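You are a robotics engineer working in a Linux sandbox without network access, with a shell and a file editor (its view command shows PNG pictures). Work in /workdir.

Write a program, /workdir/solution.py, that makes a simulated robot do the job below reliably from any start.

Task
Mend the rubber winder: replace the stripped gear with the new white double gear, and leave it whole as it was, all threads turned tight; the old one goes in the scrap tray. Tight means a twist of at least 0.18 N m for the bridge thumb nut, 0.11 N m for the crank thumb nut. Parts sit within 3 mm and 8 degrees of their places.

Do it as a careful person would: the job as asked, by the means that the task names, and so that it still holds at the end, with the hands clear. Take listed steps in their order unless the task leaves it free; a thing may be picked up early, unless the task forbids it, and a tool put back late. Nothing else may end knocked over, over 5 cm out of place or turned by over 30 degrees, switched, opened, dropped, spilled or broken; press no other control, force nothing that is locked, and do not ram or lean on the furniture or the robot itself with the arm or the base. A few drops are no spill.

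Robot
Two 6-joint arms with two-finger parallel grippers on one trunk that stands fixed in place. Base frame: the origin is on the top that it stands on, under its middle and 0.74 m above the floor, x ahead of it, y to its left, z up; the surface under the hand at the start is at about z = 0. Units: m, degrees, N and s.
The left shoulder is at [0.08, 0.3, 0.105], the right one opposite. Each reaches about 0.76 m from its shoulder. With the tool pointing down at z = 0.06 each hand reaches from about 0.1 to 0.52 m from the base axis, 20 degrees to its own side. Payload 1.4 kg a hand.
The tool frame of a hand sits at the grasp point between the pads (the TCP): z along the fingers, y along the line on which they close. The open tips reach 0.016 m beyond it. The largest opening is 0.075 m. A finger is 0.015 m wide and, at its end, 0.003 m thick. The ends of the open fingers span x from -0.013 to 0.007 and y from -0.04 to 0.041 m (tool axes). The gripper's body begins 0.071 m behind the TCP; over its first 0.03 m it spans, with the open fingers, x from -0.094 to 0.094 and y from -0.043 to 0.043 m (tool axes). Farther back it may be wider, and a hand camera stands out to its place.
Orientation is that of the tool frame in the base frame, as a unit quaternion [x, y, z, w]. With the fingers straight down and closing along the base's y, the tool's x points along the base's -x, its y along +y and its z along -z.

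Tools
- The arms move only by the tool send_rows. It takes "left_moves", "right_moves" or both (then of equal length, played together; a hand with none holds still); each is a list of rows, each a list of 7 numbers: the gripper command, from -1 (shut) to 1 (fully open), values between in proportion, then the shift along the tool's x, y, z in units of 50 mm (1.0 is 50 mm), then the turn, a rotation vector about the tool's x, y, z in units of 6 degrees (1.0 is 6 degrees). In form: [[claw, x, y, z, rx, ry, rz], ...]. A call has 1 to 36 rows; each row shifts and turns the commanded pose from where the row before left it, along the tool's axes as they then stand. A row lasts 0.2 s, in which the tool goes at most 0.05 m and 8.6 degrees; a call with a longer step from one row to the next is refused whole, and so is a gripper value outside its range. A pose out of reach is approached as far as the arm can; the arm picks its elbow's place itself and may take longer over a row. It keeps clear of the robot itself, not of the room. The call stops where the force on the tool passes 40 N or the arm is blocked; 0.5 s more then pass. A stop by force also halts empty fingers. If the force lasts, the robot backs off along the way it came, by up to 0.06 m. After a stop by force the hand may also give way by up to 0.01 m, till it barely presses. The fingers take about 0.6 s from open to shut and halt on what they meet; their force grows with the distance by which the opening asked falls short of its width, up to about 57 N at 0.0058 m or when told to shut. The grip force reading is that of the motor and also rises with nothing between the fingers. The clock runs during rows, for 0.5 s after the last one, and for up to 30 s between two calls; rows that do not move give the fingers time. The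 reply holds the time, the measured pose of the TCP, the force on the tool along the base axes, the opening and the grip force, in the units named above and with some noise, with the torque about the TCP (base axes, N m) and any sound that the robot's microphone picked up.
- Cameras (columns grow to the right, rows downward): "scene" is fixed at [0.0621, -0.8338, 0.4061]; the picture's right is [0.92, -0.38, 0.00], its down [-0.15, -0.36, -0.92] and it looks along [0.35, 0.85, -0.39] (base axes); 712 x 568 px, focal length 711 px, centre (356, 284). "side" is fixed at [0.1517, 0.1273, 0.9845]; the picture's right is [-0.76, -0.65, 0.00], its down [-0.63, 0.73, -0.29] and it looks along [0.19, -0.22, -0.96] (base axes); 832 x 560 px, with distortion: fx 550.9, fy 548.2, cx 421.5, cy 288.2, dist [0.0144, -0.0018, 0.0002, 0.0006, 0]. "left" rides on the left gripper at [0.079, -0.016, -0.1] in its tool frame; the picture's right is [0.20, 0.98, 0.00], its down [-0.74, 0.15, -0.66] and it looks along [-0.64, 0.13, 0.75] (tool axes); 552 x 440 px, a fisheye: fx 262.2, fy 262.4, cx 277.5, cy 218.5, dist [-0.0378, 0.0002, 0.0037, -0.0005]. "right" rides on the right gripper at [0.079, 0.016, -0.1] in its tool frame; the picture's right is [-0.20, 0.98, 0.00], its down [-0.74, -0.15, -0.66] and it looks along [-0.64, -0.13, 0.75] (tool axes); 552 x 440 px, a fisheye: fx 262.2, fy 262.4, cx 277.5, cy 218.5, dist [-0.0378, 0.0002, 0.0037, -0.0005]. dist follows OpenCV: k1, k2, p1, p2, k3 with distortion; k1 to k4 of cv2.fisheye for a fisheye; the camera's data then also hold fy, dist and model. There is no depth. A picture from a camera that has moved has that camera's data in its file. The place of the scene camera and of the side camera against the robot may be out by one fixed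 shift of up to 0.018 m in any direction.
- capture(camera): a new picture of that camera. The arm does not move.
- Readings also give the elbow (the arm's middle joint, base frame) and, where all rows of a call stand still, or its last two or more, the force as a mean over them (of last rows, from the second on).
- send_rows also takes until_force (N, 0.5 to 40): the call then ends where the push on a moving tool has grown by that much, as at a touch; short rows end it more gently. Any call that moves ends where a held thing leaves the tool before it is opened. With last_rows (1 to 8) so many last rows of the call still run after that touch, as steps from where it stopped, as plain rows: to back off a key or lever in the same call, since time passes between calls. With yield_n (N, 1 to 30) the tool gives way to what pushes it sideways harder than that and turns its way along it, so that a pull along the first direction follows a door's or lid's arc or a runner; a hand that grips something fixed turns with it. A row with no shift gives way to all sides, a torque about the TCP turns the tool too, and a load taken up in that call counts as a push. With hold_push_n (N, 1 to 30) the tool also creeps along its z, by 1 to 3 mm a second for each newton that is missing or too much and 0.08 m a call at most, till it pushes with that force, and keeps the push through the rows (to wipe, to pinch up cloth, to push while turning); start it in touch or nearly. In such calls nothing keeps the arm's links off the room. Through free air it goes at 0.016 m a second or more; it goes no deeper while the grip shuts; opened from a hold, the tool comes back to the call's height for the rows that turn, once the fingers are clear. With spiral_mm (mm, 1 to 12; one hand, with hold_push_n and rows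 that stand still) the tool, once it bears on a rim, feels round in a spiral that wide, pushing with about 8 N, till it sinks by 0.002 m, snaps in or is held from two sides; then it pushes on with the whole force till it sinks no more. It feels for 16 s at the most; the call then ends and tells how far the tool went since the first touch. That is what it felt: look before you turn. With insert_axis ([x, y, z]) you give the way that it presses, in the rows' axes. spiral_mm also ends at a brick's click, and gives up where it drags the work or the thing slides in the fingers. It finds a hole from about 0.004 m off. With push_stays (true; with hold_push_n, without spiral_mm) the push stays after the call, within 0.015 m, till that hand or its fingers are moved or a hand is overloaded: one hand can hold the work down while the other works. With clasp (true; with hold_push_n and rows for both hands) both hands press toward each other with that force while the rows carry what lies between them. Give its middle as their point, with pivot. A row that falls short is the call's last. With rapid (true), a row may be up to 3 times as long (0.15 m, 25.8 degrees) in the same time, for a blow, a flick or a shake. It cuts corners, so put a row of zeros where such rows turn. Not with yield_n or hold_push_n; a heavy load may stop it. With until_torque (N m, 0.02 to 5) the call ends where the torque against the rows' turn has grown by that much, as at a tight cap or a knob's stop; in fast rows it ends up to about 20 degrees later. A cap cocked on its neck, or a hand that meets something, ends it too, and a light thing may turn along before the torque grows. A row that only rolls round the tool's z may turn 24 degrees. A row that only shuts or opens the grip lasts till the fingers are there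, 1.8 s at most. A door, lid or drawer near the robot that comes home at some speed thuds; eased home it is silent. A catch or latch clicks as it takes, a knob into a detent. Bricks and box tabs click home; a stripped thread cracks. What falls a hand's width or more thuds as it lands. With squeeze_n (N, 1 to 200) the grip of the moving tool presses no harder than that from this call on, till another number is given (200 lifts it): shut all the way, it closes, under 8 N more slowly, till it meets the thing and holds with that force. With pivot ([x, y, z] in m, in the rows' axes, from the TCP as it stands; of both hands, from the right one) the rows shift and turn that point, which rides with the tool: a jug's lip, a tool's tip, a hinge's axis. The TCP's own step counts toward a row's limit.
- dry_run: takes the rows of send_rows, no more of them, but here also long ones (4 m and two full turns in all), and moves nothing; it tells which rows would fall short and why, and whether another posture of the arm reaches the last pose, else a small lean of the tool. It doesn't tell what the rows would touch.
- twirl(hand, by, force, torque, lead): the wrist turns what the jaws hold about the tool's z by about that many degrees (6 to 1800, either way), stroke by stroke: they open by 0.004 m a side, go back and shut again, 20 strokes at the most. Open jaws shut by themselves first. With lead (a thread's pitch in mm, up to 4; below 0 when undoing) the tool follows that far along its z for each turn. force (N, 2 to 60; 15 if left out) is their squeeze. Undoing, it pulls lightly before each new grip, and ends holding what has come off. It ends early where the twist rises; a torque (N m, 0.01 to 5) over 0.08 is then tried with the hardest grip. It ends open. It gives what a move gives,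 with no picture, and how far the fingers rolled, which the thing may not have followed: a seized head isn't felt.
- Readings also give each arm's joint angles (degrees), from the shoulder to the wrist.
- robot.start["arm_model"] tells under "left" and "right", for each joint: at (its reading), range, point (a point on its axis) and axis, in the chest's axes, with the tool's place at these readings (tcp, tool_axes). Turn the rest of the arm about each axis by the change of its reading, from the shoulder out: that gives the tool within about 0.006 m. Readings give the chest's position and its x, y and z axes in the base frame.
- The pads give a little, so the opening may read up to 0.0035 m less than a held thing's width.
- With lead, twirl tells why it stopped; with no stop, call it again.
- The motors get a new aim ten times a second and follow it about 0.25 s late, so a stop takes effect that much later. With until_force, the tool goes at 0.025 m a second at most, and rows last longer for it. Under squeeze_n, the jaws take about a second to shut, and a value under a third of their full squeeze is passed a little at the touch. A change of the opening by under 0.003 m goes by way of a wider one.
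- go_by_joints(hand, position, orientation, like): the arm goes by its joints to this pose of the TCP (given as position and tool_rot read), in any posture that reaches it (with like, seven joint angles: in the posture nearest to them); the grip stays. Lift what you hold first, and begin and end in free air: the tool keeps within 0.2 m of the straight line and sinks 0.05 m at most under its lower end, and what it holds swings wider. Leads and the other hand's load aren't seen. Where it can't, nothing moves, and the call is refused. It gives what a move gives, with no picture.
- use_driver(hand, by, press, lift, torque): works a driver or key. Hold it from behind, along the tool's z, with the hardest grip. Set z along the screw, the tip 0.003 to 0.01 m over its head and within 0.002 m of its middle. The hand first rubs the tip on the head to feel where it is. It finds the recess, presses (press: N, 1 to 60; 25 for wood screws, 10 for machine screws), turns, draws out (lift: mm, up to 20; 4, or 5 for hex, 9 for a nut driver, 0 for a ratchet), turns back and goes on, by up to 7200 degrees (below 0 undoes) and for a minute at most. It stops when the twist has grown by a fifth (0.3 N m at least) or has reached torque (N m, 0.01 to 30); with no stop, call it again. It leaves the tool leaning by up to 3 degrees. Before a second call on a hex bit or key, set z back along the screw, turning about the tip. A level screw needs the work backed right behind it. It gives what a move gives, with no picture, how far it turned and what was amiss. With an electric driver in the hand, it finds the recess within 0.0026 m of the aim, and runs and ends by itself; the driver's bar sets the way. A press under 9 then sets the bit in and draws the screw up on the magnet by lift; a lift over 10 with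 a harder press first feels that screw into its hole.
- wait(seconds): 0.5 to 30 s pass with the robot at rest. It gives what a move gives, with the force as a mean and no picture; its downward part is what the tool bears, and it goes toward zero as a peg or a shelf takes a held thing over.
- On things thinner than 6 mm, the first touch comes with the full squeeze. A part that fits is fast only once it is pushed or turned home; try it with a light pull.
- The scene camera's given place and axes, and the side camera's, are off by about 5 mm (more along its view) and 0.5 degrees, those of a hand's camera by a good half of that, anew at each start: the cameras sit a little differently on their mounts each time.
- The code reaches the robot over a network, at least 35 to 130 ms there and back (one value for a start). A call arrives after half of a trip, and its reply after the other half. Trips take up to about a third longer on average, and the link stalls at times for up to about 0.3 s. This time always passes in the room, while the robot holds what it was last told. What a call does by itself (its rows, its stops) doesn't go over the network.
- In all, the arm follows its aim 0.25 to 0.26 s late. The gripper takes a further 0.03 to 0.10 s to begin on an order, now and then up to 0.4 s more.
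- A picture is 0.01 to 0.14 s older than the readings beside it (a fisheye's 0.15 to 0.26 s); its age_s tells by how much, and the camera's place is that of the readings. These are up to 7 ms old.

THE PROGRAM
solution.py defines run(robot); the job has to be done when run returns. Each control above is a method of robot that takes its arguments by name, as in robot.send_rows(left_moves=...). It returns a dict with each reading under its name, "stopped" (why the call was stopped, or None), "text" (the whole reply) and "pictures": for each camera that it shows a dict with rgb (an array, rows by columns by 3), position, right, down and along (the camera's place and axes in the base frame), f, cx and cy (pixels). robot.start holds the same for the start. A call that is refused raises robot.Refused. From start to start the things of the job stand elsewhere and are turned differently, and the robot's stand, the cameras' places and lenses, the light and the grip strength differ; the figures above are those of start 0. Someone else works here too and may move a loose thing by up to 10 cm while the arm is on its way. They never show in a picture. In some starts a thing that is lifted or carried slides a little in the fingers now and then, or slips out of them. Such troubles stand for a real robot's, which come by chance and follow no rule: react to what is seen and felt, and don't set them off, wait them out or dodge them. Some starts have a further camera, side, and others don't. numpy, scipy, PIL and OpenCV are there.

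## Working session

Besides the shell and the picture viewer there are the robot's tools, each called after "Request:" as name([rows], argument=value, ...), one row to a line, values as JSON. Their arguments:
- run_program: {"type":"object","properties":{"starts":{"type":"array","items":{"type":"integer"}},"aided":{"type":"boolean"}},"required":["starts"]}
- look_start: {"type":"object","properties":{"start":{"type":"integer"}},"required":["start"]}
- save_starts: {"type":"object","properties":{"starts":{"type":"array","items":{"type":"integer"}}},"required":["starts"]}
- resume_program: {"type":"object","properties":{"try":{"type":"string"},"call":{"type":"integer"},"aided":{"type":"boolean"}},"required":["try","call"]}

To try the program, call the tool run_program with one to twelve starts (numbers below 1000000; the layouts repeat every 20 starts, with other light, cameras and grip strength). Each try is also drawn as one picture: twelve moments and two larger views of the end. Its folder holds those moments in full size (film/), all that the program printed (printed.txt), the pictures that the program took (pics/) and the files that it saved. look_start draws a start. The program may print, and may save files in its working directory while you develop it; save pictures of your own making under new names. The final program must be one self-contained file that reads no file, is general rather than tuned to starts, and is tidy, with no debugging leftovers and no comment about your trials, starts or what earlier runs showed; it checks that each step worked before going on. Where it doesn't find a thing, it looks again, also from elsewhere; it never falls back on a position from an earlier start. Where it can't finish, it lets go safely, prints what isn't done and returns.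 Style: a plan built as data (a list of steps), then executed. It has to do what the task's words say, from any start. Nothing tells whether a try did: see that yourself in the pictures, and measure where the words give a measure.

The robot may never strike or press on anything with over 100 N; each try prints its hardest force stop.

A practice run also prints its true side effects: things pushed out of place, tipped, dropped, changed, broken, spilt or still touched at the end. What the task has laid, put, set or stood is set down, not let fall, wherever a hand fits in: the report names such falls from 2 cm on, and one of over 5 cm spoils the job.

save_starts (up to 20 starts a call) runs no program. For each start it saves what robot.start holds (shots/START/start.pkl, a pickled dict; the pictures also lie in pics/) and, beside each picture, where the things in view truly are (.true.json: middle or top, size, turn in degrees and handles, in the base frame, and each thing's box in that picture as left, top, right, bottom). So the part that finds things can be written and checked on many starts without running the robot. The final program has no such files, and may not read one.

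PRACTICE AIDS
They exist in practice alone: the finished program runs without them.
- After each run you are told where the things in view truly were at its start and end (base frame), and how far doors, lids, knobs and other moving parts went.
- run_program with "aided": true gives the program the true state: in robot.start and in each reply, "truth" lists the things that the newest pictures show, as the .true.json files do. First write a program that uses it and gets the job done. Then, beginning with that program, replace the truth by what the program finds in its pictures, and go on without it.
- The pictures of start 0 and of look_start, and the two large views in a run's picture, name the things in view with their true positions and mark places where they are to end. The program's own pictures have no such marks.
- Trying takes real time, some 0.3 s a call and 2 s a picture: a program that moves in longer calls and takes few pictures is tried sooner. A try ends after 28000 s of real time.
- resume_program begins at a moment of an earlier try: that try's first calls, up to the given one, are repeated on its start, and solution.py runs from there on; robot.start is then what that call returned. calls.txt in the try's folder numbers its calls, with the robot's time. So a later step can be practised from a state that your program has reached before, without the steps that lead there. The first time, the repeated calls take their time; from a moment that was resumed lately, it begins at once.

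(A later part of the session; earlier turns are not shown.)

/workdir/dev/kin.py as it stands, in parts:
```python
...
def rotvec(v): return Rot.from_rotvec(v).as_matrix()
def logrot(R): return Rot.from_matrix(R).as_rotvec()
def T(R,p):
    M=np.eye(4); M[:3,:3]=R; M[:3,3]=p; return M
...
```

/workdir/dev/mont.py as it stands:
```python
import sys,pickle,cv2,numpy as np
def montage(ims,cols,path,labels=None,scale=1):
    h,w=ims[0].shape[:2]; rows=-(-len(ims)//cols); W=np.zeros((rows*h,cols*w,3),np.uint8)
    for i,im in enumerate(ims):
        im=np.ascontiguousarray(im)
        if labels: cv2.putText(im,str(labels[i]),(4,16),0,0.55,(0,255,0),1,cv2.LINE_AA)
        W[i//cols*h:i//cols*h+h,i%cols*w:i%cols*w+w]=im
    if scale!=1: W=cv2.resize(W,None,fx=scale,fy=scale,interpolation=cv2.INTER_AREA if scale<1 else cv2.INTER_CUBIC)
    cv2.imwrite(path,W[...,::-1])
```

View /workdir/pics/m1.png

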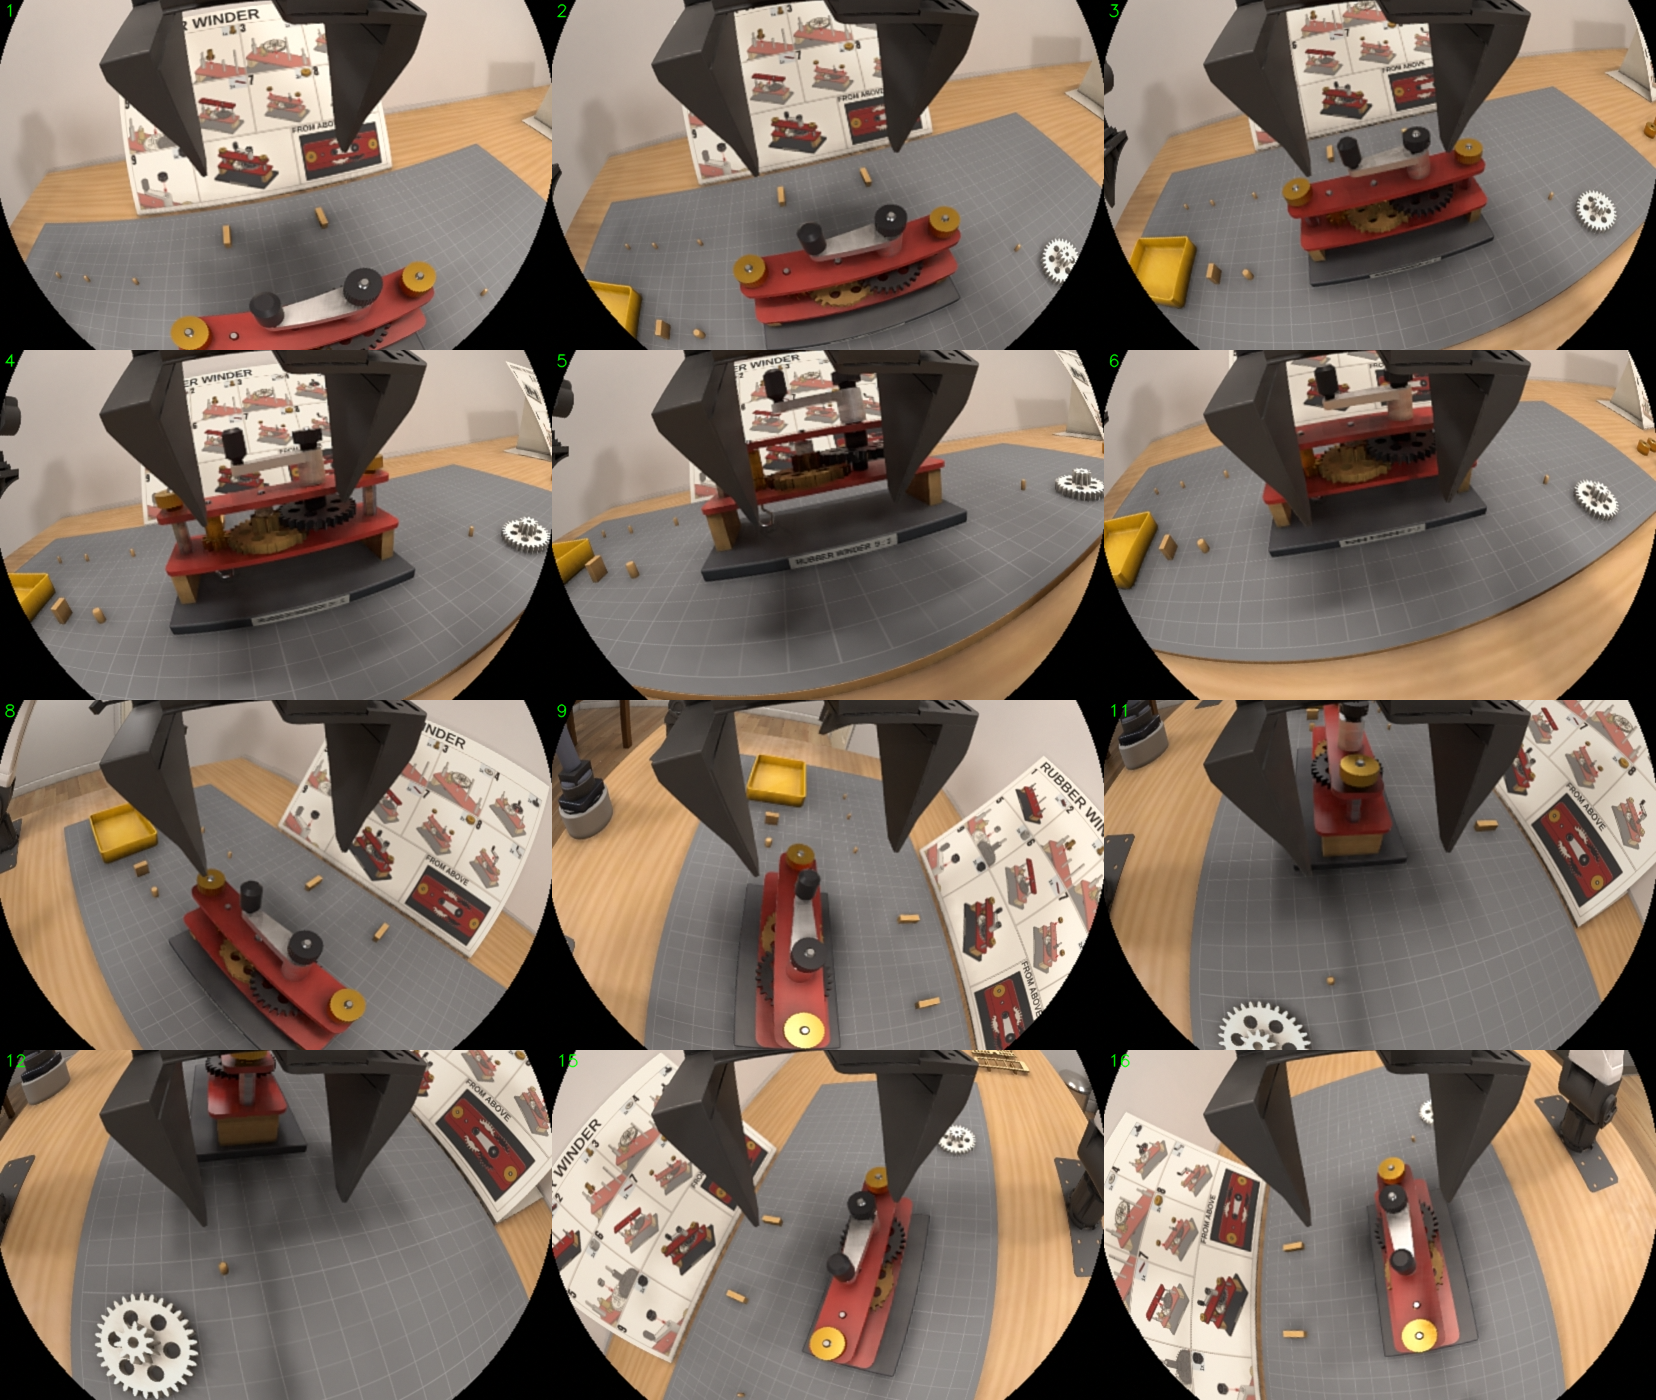

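View /workdir/pics/m2.png

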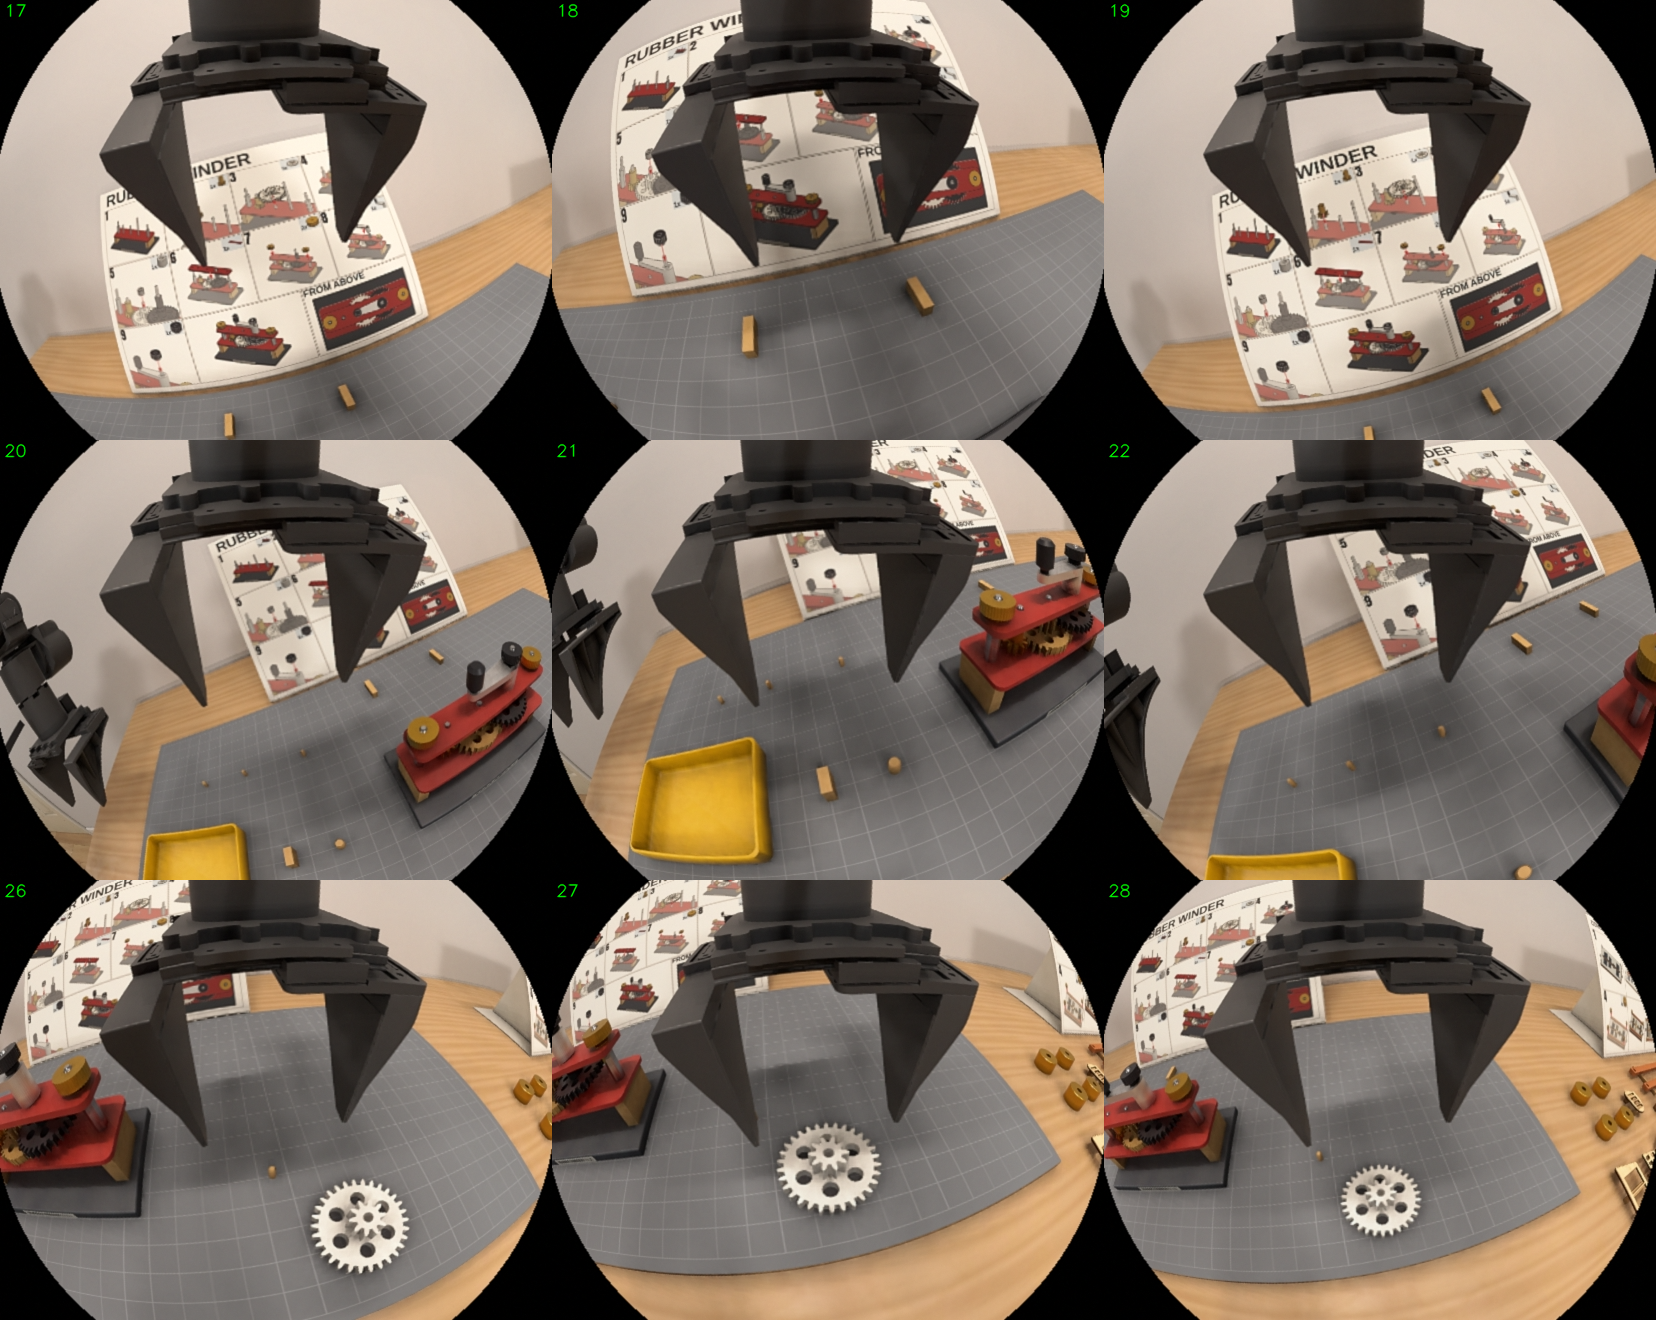

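```bash
cd /workdir; python3 -c "
import sys; sys.path.insert(0,'dev')
from mont import *
S=pickle.load(open('runs/003_start0/shots.pkl','rb'))
def z(i,x,y,w,h,k,g=0.6):
    im=S[i]['pic']['rgb'][::-1,::-1][y:y+h,x:x+w]
    im=(255*(im/255.)**g).astype(np.uint8)
    return cv2.resize(im,None,fx=k,fy=k,interpolation=cv2.INTER_CUBIC)
montage([z(5,170,100,200,160,4),z(4,170,160,200,160,4),z(6,170,95,200,160,4),z(27,180,210,200,160,4,1.3)],2,'pics/m1.png')
"
```

```text
(no output)
```

View /workdir/pics/m1.png

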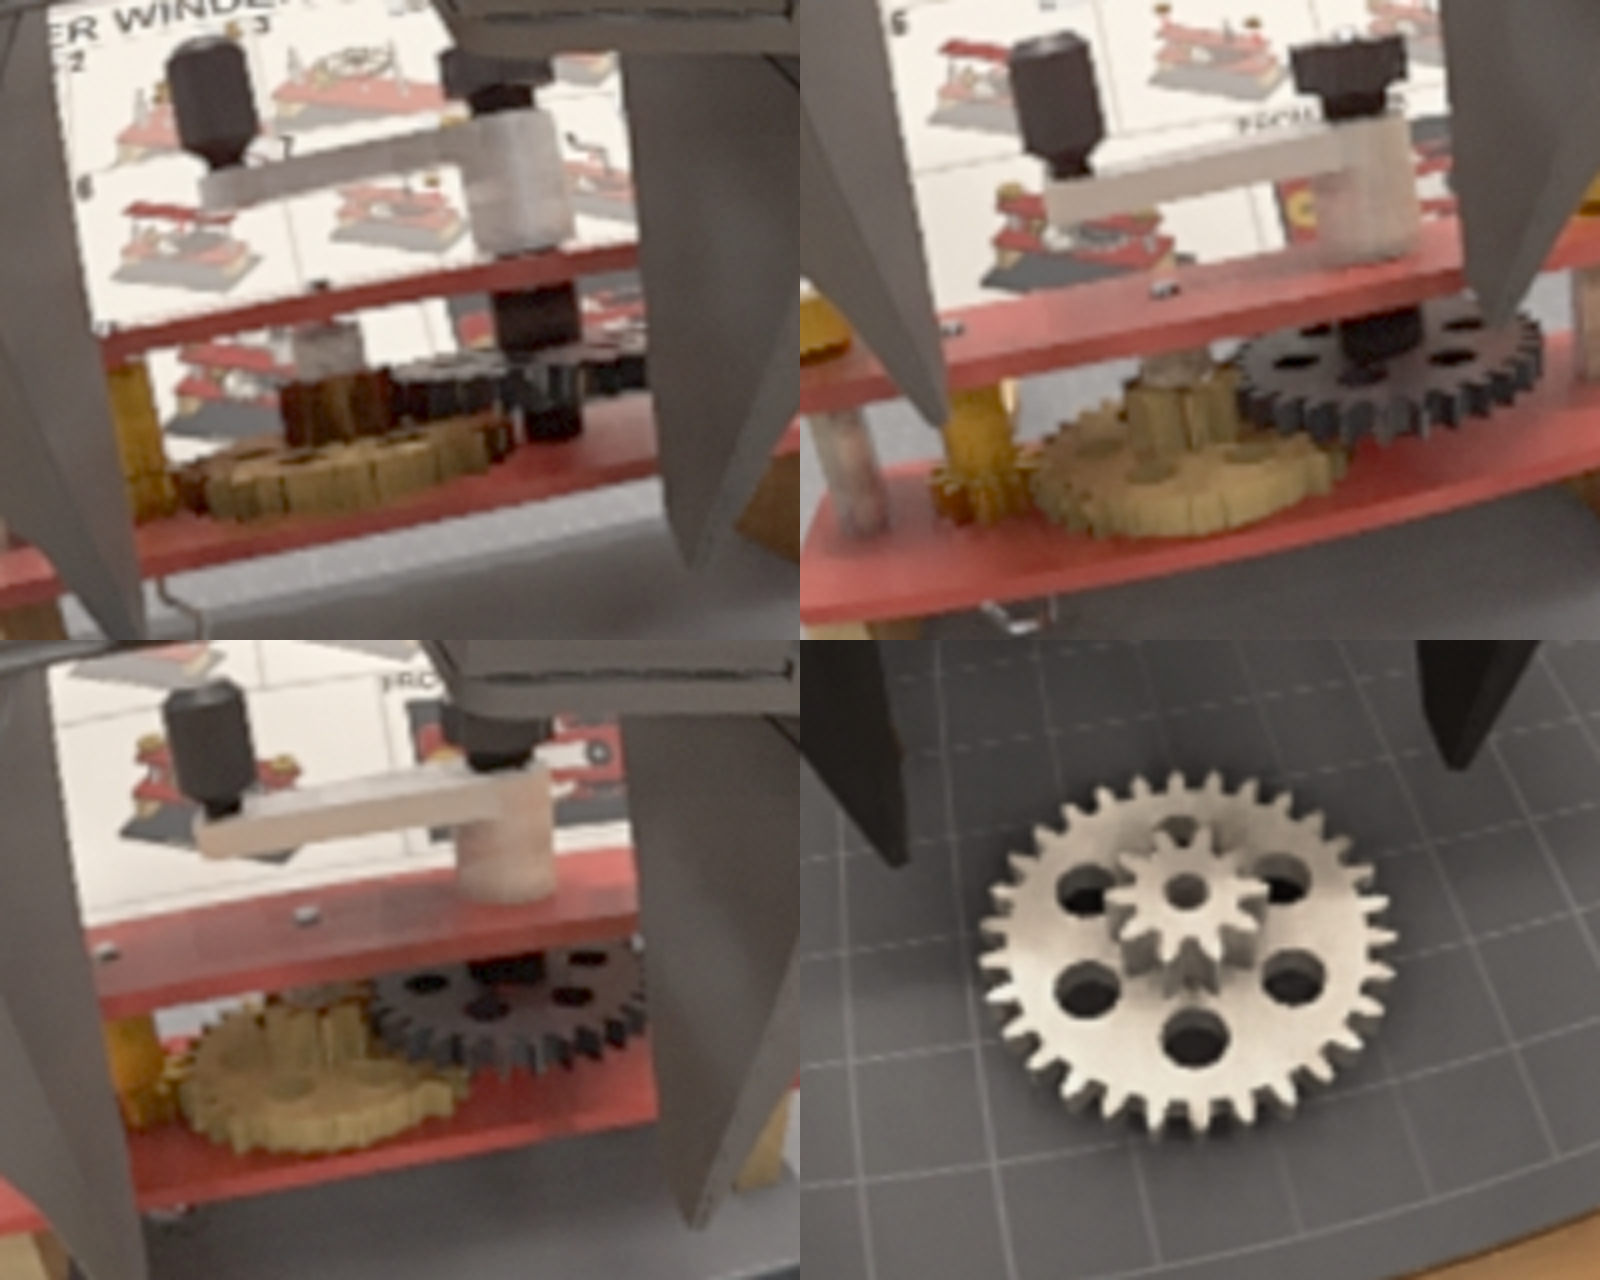

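```bash
cd /workdir; cat > dev/vis.py <<'E'
import numpy as np, cv2
from scipy import ndimage as ndi
from kin import *
MAT_Z=0.009
PITCH=0.02
class View:
    def __init__(s,pic):
        s.rgb=pic['rgb']; s.f=np.array([pic['f'],pic.get('fy',pic['f'])]); s.c=np.array([pic['cx'],pic['cy']])-0.5
        s.k=np.array(pic['dist']); s.read=T(Rot.from_matrix(np.array([pic['right'],pic['down'],pic['along']]).T).as_matrix(),pic['position']); s.C=s.read.copy()
    def bend(s,t):
        t2=t*t; k=s.k
        return t*(1+t2*(k[0]+t2*(k[1]+t2*(k[2]+t2*k[3]))))
    def pix(s,P):
        r=np.hypot(P[...,0],P[...,1])+1e-12
        return P[...,:2]*(s.bend(np.arctan2(r,P[...,2]))/r)[...,None]*s.f+s.c
    def proj(s,P,C=None):
        C=s.C if C is None else C
        return s.pix((np.asarray(P)-C[:3,3])@C[:3,:3])
    def ray(s,uv):
        m=(np.asarray(uv,float)-s.c)/s.f; d=np.hypot(m[...,0],m[...,1])+1e-12; t=d.copy()
        for _ in range(6): t=t*d/s.bend(t)
        return np.concatenate([m*(np.sin(t)/d)[...,None],np.cos(t)[...,None]],-1)
    def hit(s,uv,z,C=None):
        C=s.C if C is None else C
        d=s.ray(uv)@C[:3,:3].T
        return C[:3,3]+d*((z-C[2,3])/np.minimum(d[...,2],-1e-6))[...,None]
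def ridges(v,sig=1.0):
    rgb=v.rgb.astype(np.float32); g=np.log(rgb.mean(2)+10)
    D=lambda a,b: ndi.gaussian_filter(g,sig,order=(b,a))
    gx,gy,gxx,gxy,gyy=D(1,0),D(0,1),D(2,0),D(1,1),D(0,2)
    h=np.hypot((gxx-gyy)/2,gxy); lo=(gxx+gyy)/2-h; hi=lo+2*h
    a=0.5*np.arctan2(2*gxy,gxx-gyy)+np.pi/2; nx,ny=np.cos(a),np.sin(a)
    t=-(gx*nx+gy*ny)/np.minimum(lo,-1e-6)
    b=cv2.GaussianBlur(rgb,(0,0),1.5); sat=(b.max(2)-b.min(2))/(b.max(2)+5)
    gs=ndi.gaussian_filter(g,1.5)
    flat=(ndi.maximum_filter(gs,7)-ndi.minimum_filter(gs,7))<0.22
    ok=(np.abs(t*nx)<0.55)&(np.abs(t*ny)<0.55)&(lo<-0.006)&(np.abs(hi)<-0.5*lo)&flat&(ndi.maximum_filter(sat,5)<0.3)&(b.max(2)>35)
    ok[:3]=ok[-3:]=False; ok[:,:3]=ok[:,-3:]=False
    y,x=np.nonzero(ok); n=np.stack([nx[ok],ny[ok]],1)
    return np.stack([x,y],1)+n*t[ok][:,None], np.stack([-n[:,1],n[:,0]],1), -lo[ok]
E
python3 -c "
import sys; sys.path.insert(0,'dev')
from mont import *
from vis import *
import time
S=pickle.load(open('runs/003_start0/shots.pkl','rb'))
ims=[]
for i in [2,6,21]:
    v=View(S[i]['pic']); t=time.time(); p,d,w=ridges(v); print(len(p),time.time()-t,np.percentile(w,[10,50,90]))
    im=v.rgb.copy(); q=np.round(p).astype(int); im[q[:,1],q[:,0]]=np.stack([255*np.clip(w/0.02,0,1),0*w,255-255*np.clip(w/0.02,0,1)],1); ims.append(im)
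v=View(S[2]['pic']); 
X,Y=np.meshgrid(np.arange(0.2,0.6,0.0005),np.arange(0.1,-0.45,-0.0005),indexing='ij')
montage(ims,3,'pics/m1.png')
for i in [6,12]:
    v=View(S[i]['pic'])
    uv=v.proj(np.stack([X,Y,0*X+0.009],-1)).astype(np.float32)
    ims.append(cv2.remap(v.rgb,uv[...,0],uv[...,1],cv2.INTER_LINEAR)[::-1])
montage(ims[3:],2,'pics/m2.png',scale=0.7)
"
```

```text
9868 0.28670525550842285 [0.00764702 0.01486738 0.02659438]
8947 0.11672759056091309 [0.00741475 0.01656933 0.03771698]
8663 0.11905598640441895 [0.00742769 0.0200612  0.04239299]
```

View /workdir/pics/m1.png

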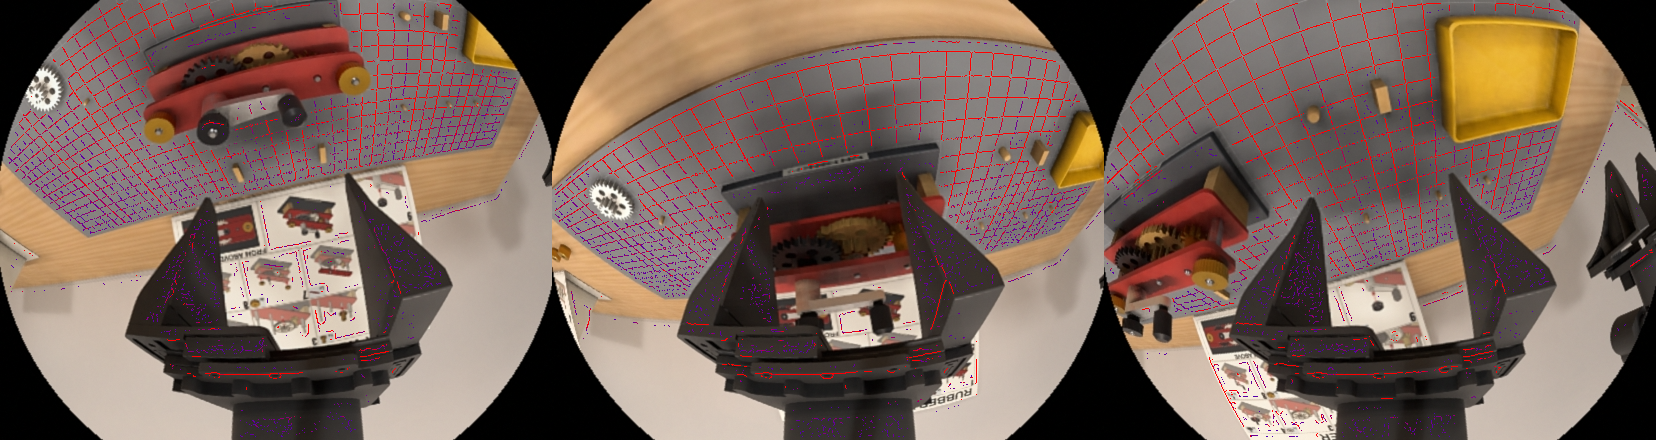

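View /workdir/pics/m2.png

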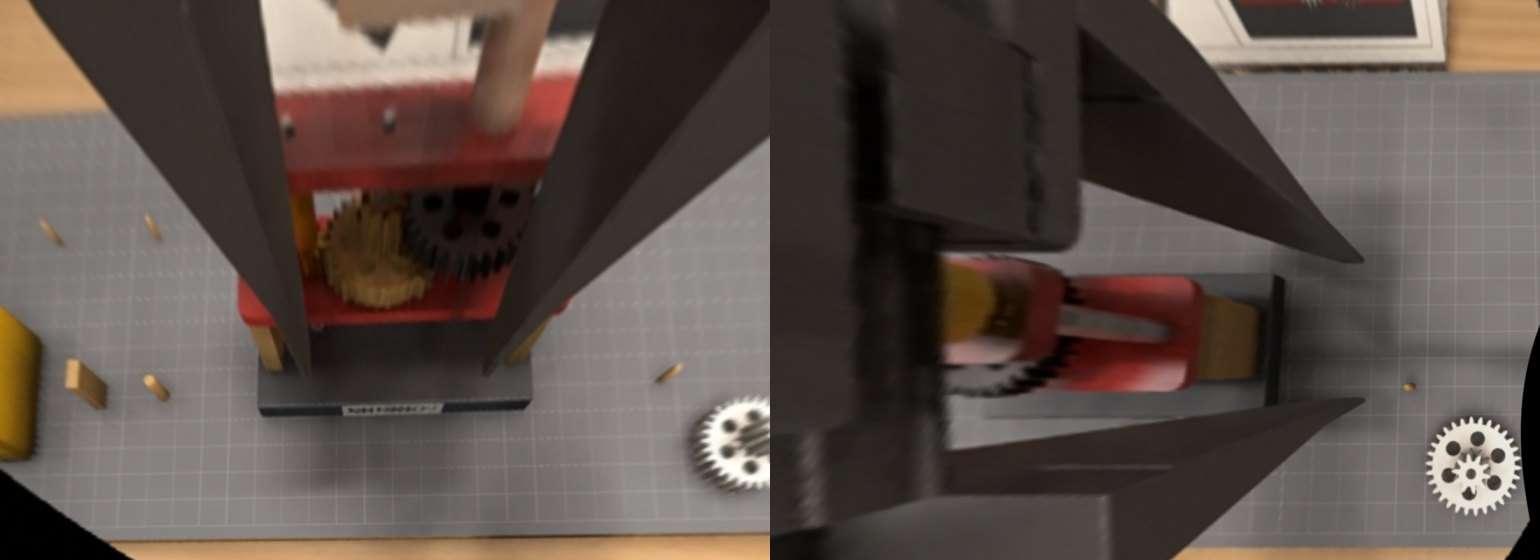

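```bash
cd /workdir; cat >> dev/vis.py <<'E'
GRID0=np.array([0.01,0.0])
def grid_fit(v,C,slack=8.0,verbose=False):
    """camera pose in the winder's frame from the mat's lines; xy is taken in the cell nearest to C"""
    if not hasattr(v,'rid'): v.rid=ridges(v)
    uv,tan,w=v.rid
    r=v.ray(uv); r2=v.ray(uv+tan); n=np.cross(r,r2); n/=np.linalg.norm(n,axis=1)[:,None]
    R=C[:3,:3].copy(); p=C[:3,3].copy(); w=np.minimum(w,0.03)/0.03
    d=r@R.T; keep=(d[:,2]<-0.35)
    r,n,w=r[keep],n[keep],w[keep]
    for s in np.radians([slack,slack,5,4,3,3,2,2,2]):
        m=n@R.T; ax=(np.abs(m[:,1])<np.abs(m[:,0])).astype(int); e=m[np.arange(len(m)),ax]
        J=np.cross(m,np.eye(3)[ax]); k=w/(1+(e/s)**2)**2
        R=rotvec(-np.linalg.solve((J.T*k)@J+1e-3*np.eye(3),(J.T*k)@e))@R
    good=np.abs(e)<np.radians(12); r,w,fam=r[good],w[good],1-ax[good]
    d=r@R.T; good=d[:,2]<-0.35; r,w,fam,d=r[good],w[good],fam[good],d[good]
    i=np.arange(len(d)); u=d[i,fam]/-d[:,2]; near=w*d[:,2]**4
    hs=(p[2]-MAT_Z)+np.arange(-0.03,0.0301,0.0005); hs=hs[hs>0.04]
    Z=np.array([np.exp(2j*np.pi/PITCH*np.outer(hs,u[fam==a]))@near[fam==a] for a in (0,1)])
    b=np.abs(Z).sum(0).argmax(); p[2]=hs[b]+MAT_Z
    p[:2]+=(GRID0-np.angle(Z[:,b])/(2*np.pi)*PITCH-p[:2]+PITCH/2)%PITCH-PITCH/2
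    E=np.eye(3)[fam]; L=np.eye(3)[1-fam]
    for s in [4,3,2,1.5,1,0.8,0.6,0.5,0.5,0.5]:
        d=r@R.T; X=p+d*((MAT_Z-p[2])/d[:,2])[:,None]
        off=(X[i,fam]-GRID0[fam]+PITCH/2)%PITCH-PITCH/2
        A=X-E*off[:,None]-p; N=np.cross(L,A); l=np.linalg.norm(N,axis=1); N/=l[:,None]
        e=(N*d).sum(1)*262
        J=np.hstack([np.cross(L,d)/l[:,None],np.cross(d,N)])*262
        k=w*(l<0.32)*np.minimum(1,(0.2/l)**2)/(1+(e/s)**2)**2
        H=(J.T*k)@J; x=-np.linalg.solve(H+1e-3*np.eye(6),(J.T*k)@e)
        p+=x[:3]; R=rotvec(x[3:])@R
    inl=(np.abs(e)<0.7)&(l<0.32)
    info=dict(n=[int((inl&(fam==a)).sum()) for a in (0,1)],frac=float(w[inl].sum()/w[l<0.32].sum()),rms=float(np.sqrt(np.mean(e[inl]**2))),sd=np.sqrt(np.diag(np.linalg.inv(H)))*0.3)
    if verbose: info['pts']=(v.pix(r),e,fam,inl)
    return T(R,p),info
E
cat > dev/t1.py <<'E'
import sys; sys.path.insert(0,'dev')
from mont import *
from vis import *
import time
np.set_printoptions(precision=2,suppress=True,linewidth=200)
S=pickle.load(open('runs/003_start0/shots.pkl','rb'))
Wb=T(np.eye(3),[0.355,-0.17,0])
for i,s in enumerate(S):
    v=View(s['pic']); t=time.time(); C0=inv(Wb)@v.read
    C,info=grid_fit(v,C0)
    X=inv(s['M'])@v.read
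    Mt=Wb@C@inv(X)
    s['C']=C
    print(i,info['n'],round(info['frac'],2),round(info['rms'],2),'dC',(C[:3,3]-C0[:3,3])*1e3,'dR',np.degrees(logrot(C[:3,:3]@C0[:3,:3].T)),'dT',(Mt[:3,3]-s['M'][:3,3])*1e3,'X',X[:3,3]*1e3,info['sd'][:3]*1e3)
pickle.dump(S,open('dev/S3.pkl','wb'))
E
python3 dev/t1.py
```

```text
0 [2234, 1640] 0.96 0.25 dC [ -8.33 -17.07  -2.38] dR [ 0.82 -3.3  -0.22] dT [ -4.05 -16.38   3.37] X [  78.78   16.02 -100.34] [0.19 0.14 0.13]
1 [2292, 1581] 0.95 0.24 dC [ -9.52 -13.97  -2.54] dR [ 1.06 -3.14 -0.32] dT [ -5.96 -13.34   3.16] X [  78.27   16.27 -100.33] [0.16 0.14 0.11]
2 [1808, 1536] 0.88 0.25 dC [ -8.46 -15.53  -2.53] dR [ 0.94 -3.13 -0.46] dT [ -4.35 -15.09   2.91] X [  78.55   16.46 -100.56] [0.15 0.13 0.09]
3 [2583, 1938] 0.94 0.25 dC [ -9.46 -14.8   -2.19] dR [ 1.38 -2.9  -0.33] dT [ -5.56 -13.51   2.75] X [  78.45   16.5  -100.72] [0.11 0.08 0.07]
4 [2195, 2040] 0.97 0.24 dC [-9.77  5.87 -0.17] dR [ 1.75 -2.34 -0.1 ] dT [-8.28  6.79  4.34] X [  78.32   16.53 -100.08] [0.03 0.03 0.03]
5 [1870, 1453] 0.94 0.24 dC [-9.17  5.85 -0.31] dR [ 1.85 -2.58 -0.24] dT [-7.64  6.48  4.69] X [  77.92   16.49 -100.3 ] [0.02 0.03 0.03]
6 [2486, 2350] 0.94 0.25 dC [ -9.19 -14.12  -3.89] dR [ 1.62 -3.16 -0.25] dT [ -4.7  -12.22   1.05] X [  78.63   16.44 -100.86] [0.04 0.03 0.04]
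7 [2369, 1515] 0.93 0.24 dC [-10.54 -12.69  -2.8 ] dR [ 1.43 -3.14 -0.23] dT [ -6.38 -11.19   2.56] X [  78.6    16.28 -100.61] [0.16 0.11 0.11]
8 [1509, 1673] 0.9 0.23 dC [-11.44   3.54  -3.02] dR [ 1.43 -3.2  -0.57] dT [-6.43  4.7   2.97] X [  78.74   15.76 -100.58] [0.16 0.12 0.08]
9 [1490, 1198] 0.86 0.3 dC [-10.81   2.09   0.37] dR [ 1.46 -3.07 -0.6 ] dT [-5.13  4.07  4.05] X [  78.75   16.15 -100.52] [0.21 0.15 0.08]
10 [1742, 1712] 0.91 0.24 dC [-9.71 -0.25  1.17] dR [ 0.47 -3.67 -0.3 ] dT [-3.34  0.3   4.52] X [  78.54   15.84 -100.86] [0.18 0.16 0.08]
11 [3083, 2448] 0.9 0.23 dC [10.87 -0.96  1.21] dR [ 0.42 -3.65 -0.24] dT [17.45 -0.36  3.63] X [  78.59   16.2  -100.55] [0.04 0.04 0.02]
12 [3275, 2563] 0.91 0.26 dC [11.41 -1.47  1.39] dR [ 0.03 -3.77 -0.31] dT [18.42 -1.53  2.82] X [  78.67   16.1  -100.58] [0.02 0.03 0.01]
13 [2741, 2652] 0.94 0.26 dC [-8.57 -1.11 -2.55] dR [ 0.18 -3.65  0.01] dT [-3.51 -0.85  3.31] X [  78.56   16.28 -100.58] [0.12 0.09 0.07]
14 [2438, 1529] 0.91 0.25 dC [ -9.06 -15.6   -1.47] dR [ 1.04 -3.03 -0.22] dT [ -4.79 -14.48   3.28] X [  78.26   16.75 -100.76] [0.15 0.1  0.08]
15 [1613, 1516] 0.85 0.25 dC [ -6.59 -14.52   4.57] dR [ 0.99 -2.81  0.09] dT [ -1.72 -12.76   5.86] X [  78.55   16.35 -100.45] [0.22 0.17 0.09]
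16 [1794, 1592] 0.9 0.23 dC [-7.26  4.48  7.43] dR [ 1.1  -3.09  0.16] dT [-1.37  6.55  6.99] X [  78.69   16.5  -100.5 ] [0.24 0.19 0.07]
17 [2062, 1131] 0.94 0.23 dC [-10.3    3.84  -0.8 ] dR [ 0.99 -3.39 -0.11] dT [-8.09  4.26  6.26] X [  78.14   16.36 -100.12] [0.18 0.14 0.14]
18 [3107, 3000] 0.94 0.22 dC [-8.51  1.78 -2.67] dR [ 0.81 -3.09 -0.4 ] dT [-4.56  2.12  2.77] X [  78.4    16.38 -100.4 ] [0.03 0.02 0.02]
19 [1598, 926] 0.92 0.22 dC [-9.11  2.7  -0.81] dR [ 0.79 -3.18 -0.35] dT [-6.87  2.53  5.86] X [  78.07   16.03 -100.59] [0.23 0.17 0.16]
20 [1353, 1898] 0.88 0.28 dC [-10.84   6.    -1.3 ] dR [ 1.75 -2.66 -0.15] dT [-7.53  7.87  3.99] X [  78.45   16.29 -100.91] [0.16 0.13 0.12]
21 [2354, 2499] 0.92 0.26 dC [  9.39 -14.02  -2.09] dR [ 1.75 -2.31 -0.3 ] dT [ 12.81 -11.93   1.87] X [  78.33   16.33 -100.6 ] [0.04 0.04 0.03]
22 [3219, 2811] 0.91 0.25 dC [-11.46   6.15  -1.57] dR [ 1.49 -2.51 -0.12] dT [-8.3   7.79  3.33] X [  78.4    16.21 -100.67] [0.03 0.03 0.03]
23 [1082, 1398] 0.89 0.3 dC [-11.28   6.53  -2.86] dR [ 1.96 -2.33 -0.4 ] dT [-8.66  7.71  3.12] X [  78.44   16.05 -100.19] [0.17 0.13 0.17]
24 [1840, 1491] 0.92 0.24 dC [ -9.37 -14.84  -1.59] dR [ 1.28 -2.95 -0.08] dT [ -5.49 -13.29   3.69] X [  78.34   16.22 -100.56] [0.17 0.13 0.1 ]
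25 [1780, 2159] 0.93 0.25 dC [ -7.74 -21.68  -2.8 ] dR [-0.13 -3.3  -0.33] dT [ -3.41 -22.45   3.11] X [  78.84   16.27 -100.62] [0.14 0.14 0.09]
26 [2773, 3366] 0.95 0.24 dC [-9.24 -1.45 -5.09] dR [ 0.05 -3.44 -0.44] dT [-3.52 -2.   -0.16] X [  78.2    16.37 -100.65] [0.03 0.02 0.02]
27 [2259, 2651] 0.92 0.24 dC [-9.05 -1.87 -5.76] dR [-0.33 -3.41 -0.34] dT [-3.23 -2.9  -0.91] X [  78.61   16.14 -100.55] [0.03 0.03 0.02]
28 [2106, 2642] 0.92 0.24 dC [-9.19 -3.19 -6.4 ] dR [-0.38 -3.71 -0.2 ] dT [-2.82 -4.11 -1.1 ] X [  78.28   16.2  -100.71] [0.06 0.05 0.04]
```

```bash
cd /workdir; cat > dev/orth.py <<'E'
from vis import *
from mont import *
def ortho(v,C,axes,fixed,ra,rb,res=0.0002,tick=0.01,gamma=0.7):
    """axes like 'yx': image columns run along -y (robot's right), rows along -x / -z"""
    a=np.arange(ra[1],ra[0],-res); b=np.arange(rb[1],rb[0],-res)
    A,B=np.meshgrid(a,b); P=np.full(A.shape+(3,),float(fixed)); P[...,'xyz'.index(axes[0])]=A; P[...,'xyz'.index(axes[1])]=B
    uv=v.proj(P,C).astype(np.float32)
    im=cv2.remap(v.rgb,uv[...,0],uv[...,1],cv2.INTER_CUBIC); im=(255*(im/255.)**gamma).astype(np.uint8)
    if tick:
        for x in np.arange(np.ceil(ra[0]/tick),ra[1]/tick)*tick:
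            c=int(round((ra[1]-x)/res)); cv2.putText(im,'%d'%round(x*1e3),(c-10,im.shape[0]-4),0,0.33,(0,255,255),1)
            for y in np.arange(np.ceil(rb[0]/tick),rb[1]/tick)*tick:
                r=int(round((rb[1]-y)/res)); im[max(r-1,0):r+1,max(c-1,0):c+1]=(0,255,0)
        for y in np.arange(np.ceil(rb[0]/tick),rb[1]/tick)*tick:
            cv2.putText(im,'%d'%round(y*1e3),(1,int((rb[1]-y)/res)+4),0,0.33,(0,255,255),1)
    return im
E
cat > dev/t2.py <<'E'
import sys; sys.path.insert(0,'dev')
from orth import *
S=pickle.load(open('dev/S3.pkl','rb'))
Wb=T(np.eye(3),[0.355,-0.17,0])
for s in S:
    v=View(s['pic']); d=s['C'][:3,3]-(inv(Wb)@v.read)[:3,3]
    s['C'][0,3]+=np.round((0.010-d[0])/0.02)*0.02; s['C'][1,3]+=np.round((0.002-d[1])/0.02)*0.02
pickle.dump(S,open('dev/S3.pkl','wb'))
o=lambda i,*a,**k: ortho(View(S[i]['pic']),S[i]['C'],*a,**k)
ims=[o(2,'yx',0.089,(-0.11,0.11),(-0.03,0.03),res=0.00015),o(3,'yx',0.053,(-0.11,0.11),(-0.04,0.02),res=0.00015),o(5,'yz',0.0,(-0.11,0.11),(0.04,0.15),res=0.00015)]
cv2.imwrite('pics/m1.png',np.vstack(ims)[...,::-1])
E
python3 dev/t2.py
```

```text
(no output)
```

View /workdir/pics/m1.png

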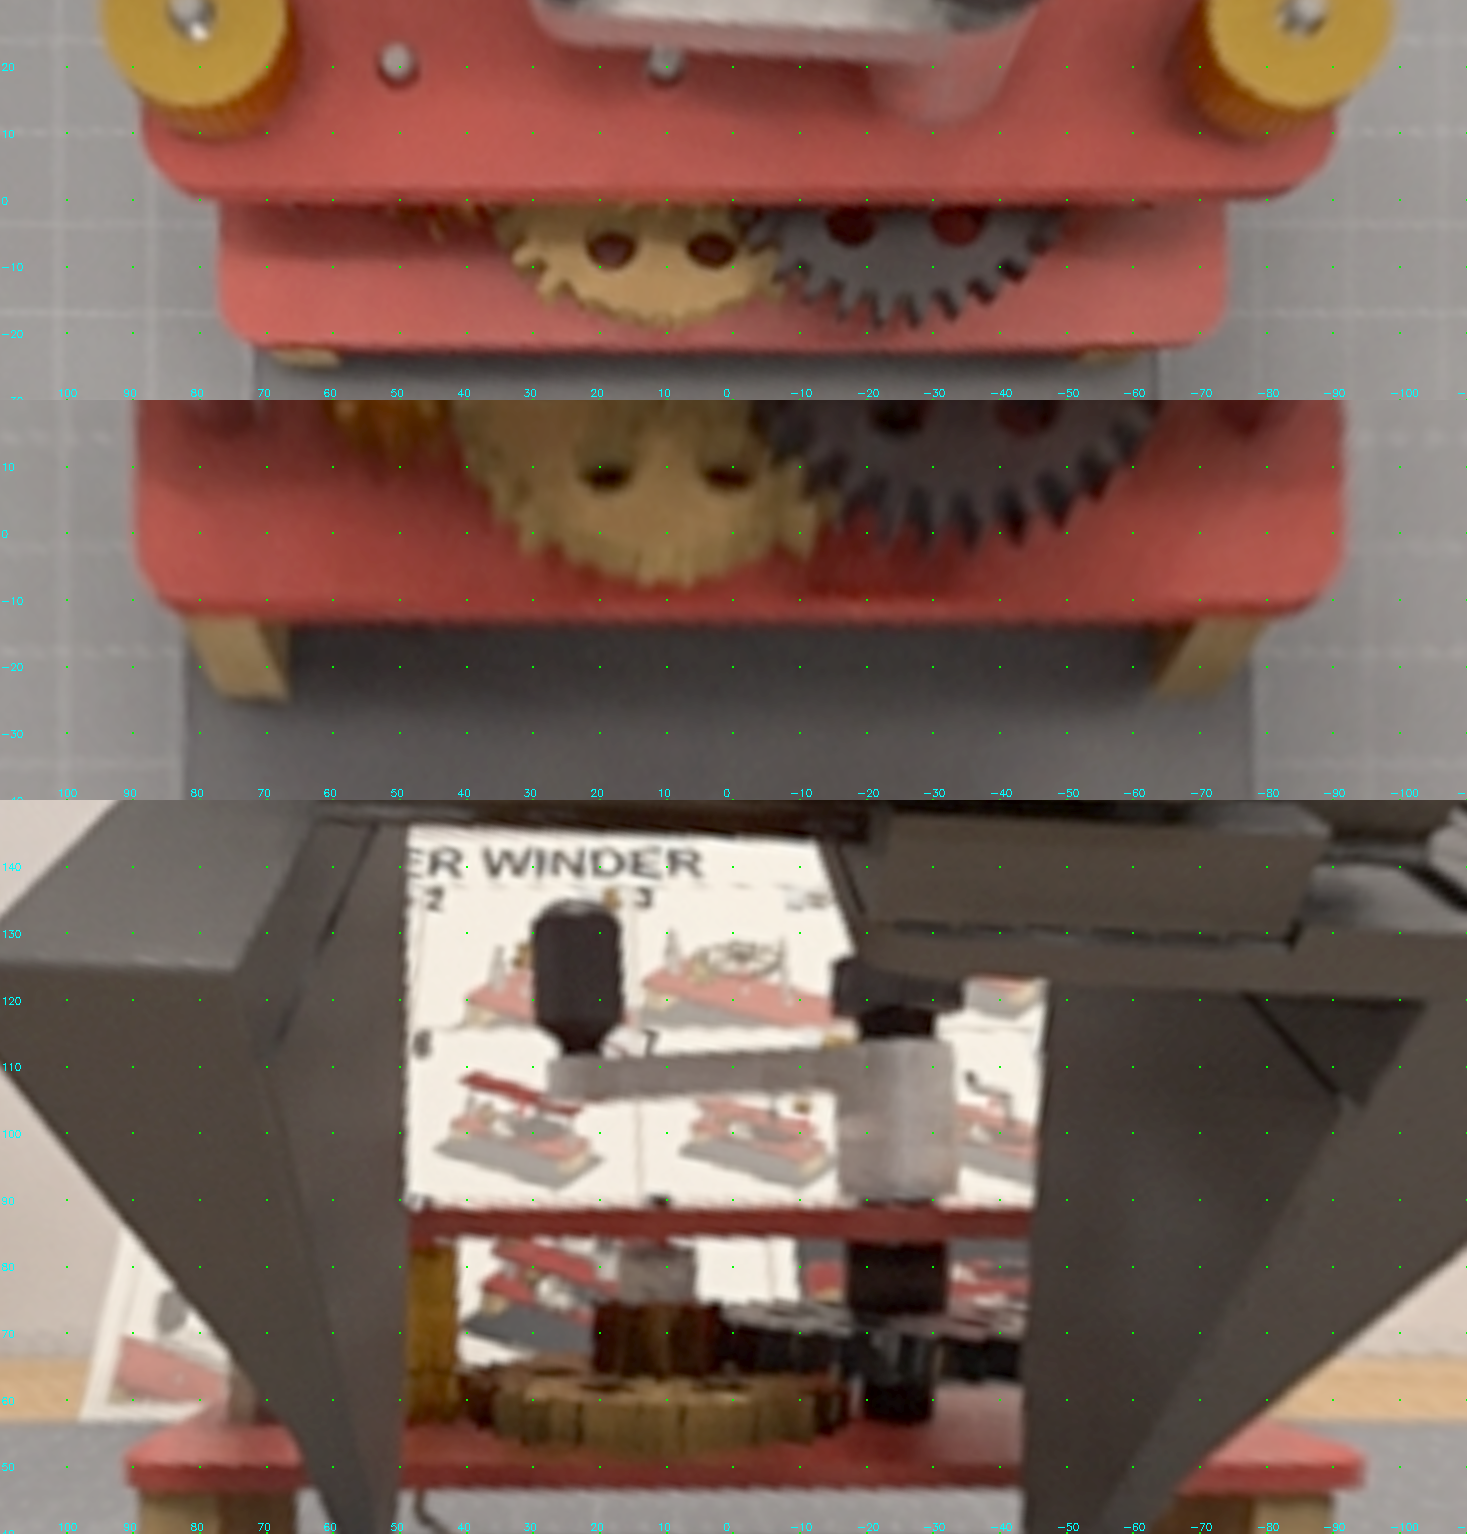

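```bash
cd /workdir; sed -i 's/(0.010-d\[0\])/(-0.010-d[0])/; s/(-0.04,0.02),res/(-0.04,0.0),res/' dev/t2.py; python3 dev/t2.py
```

```text
(no output)
```

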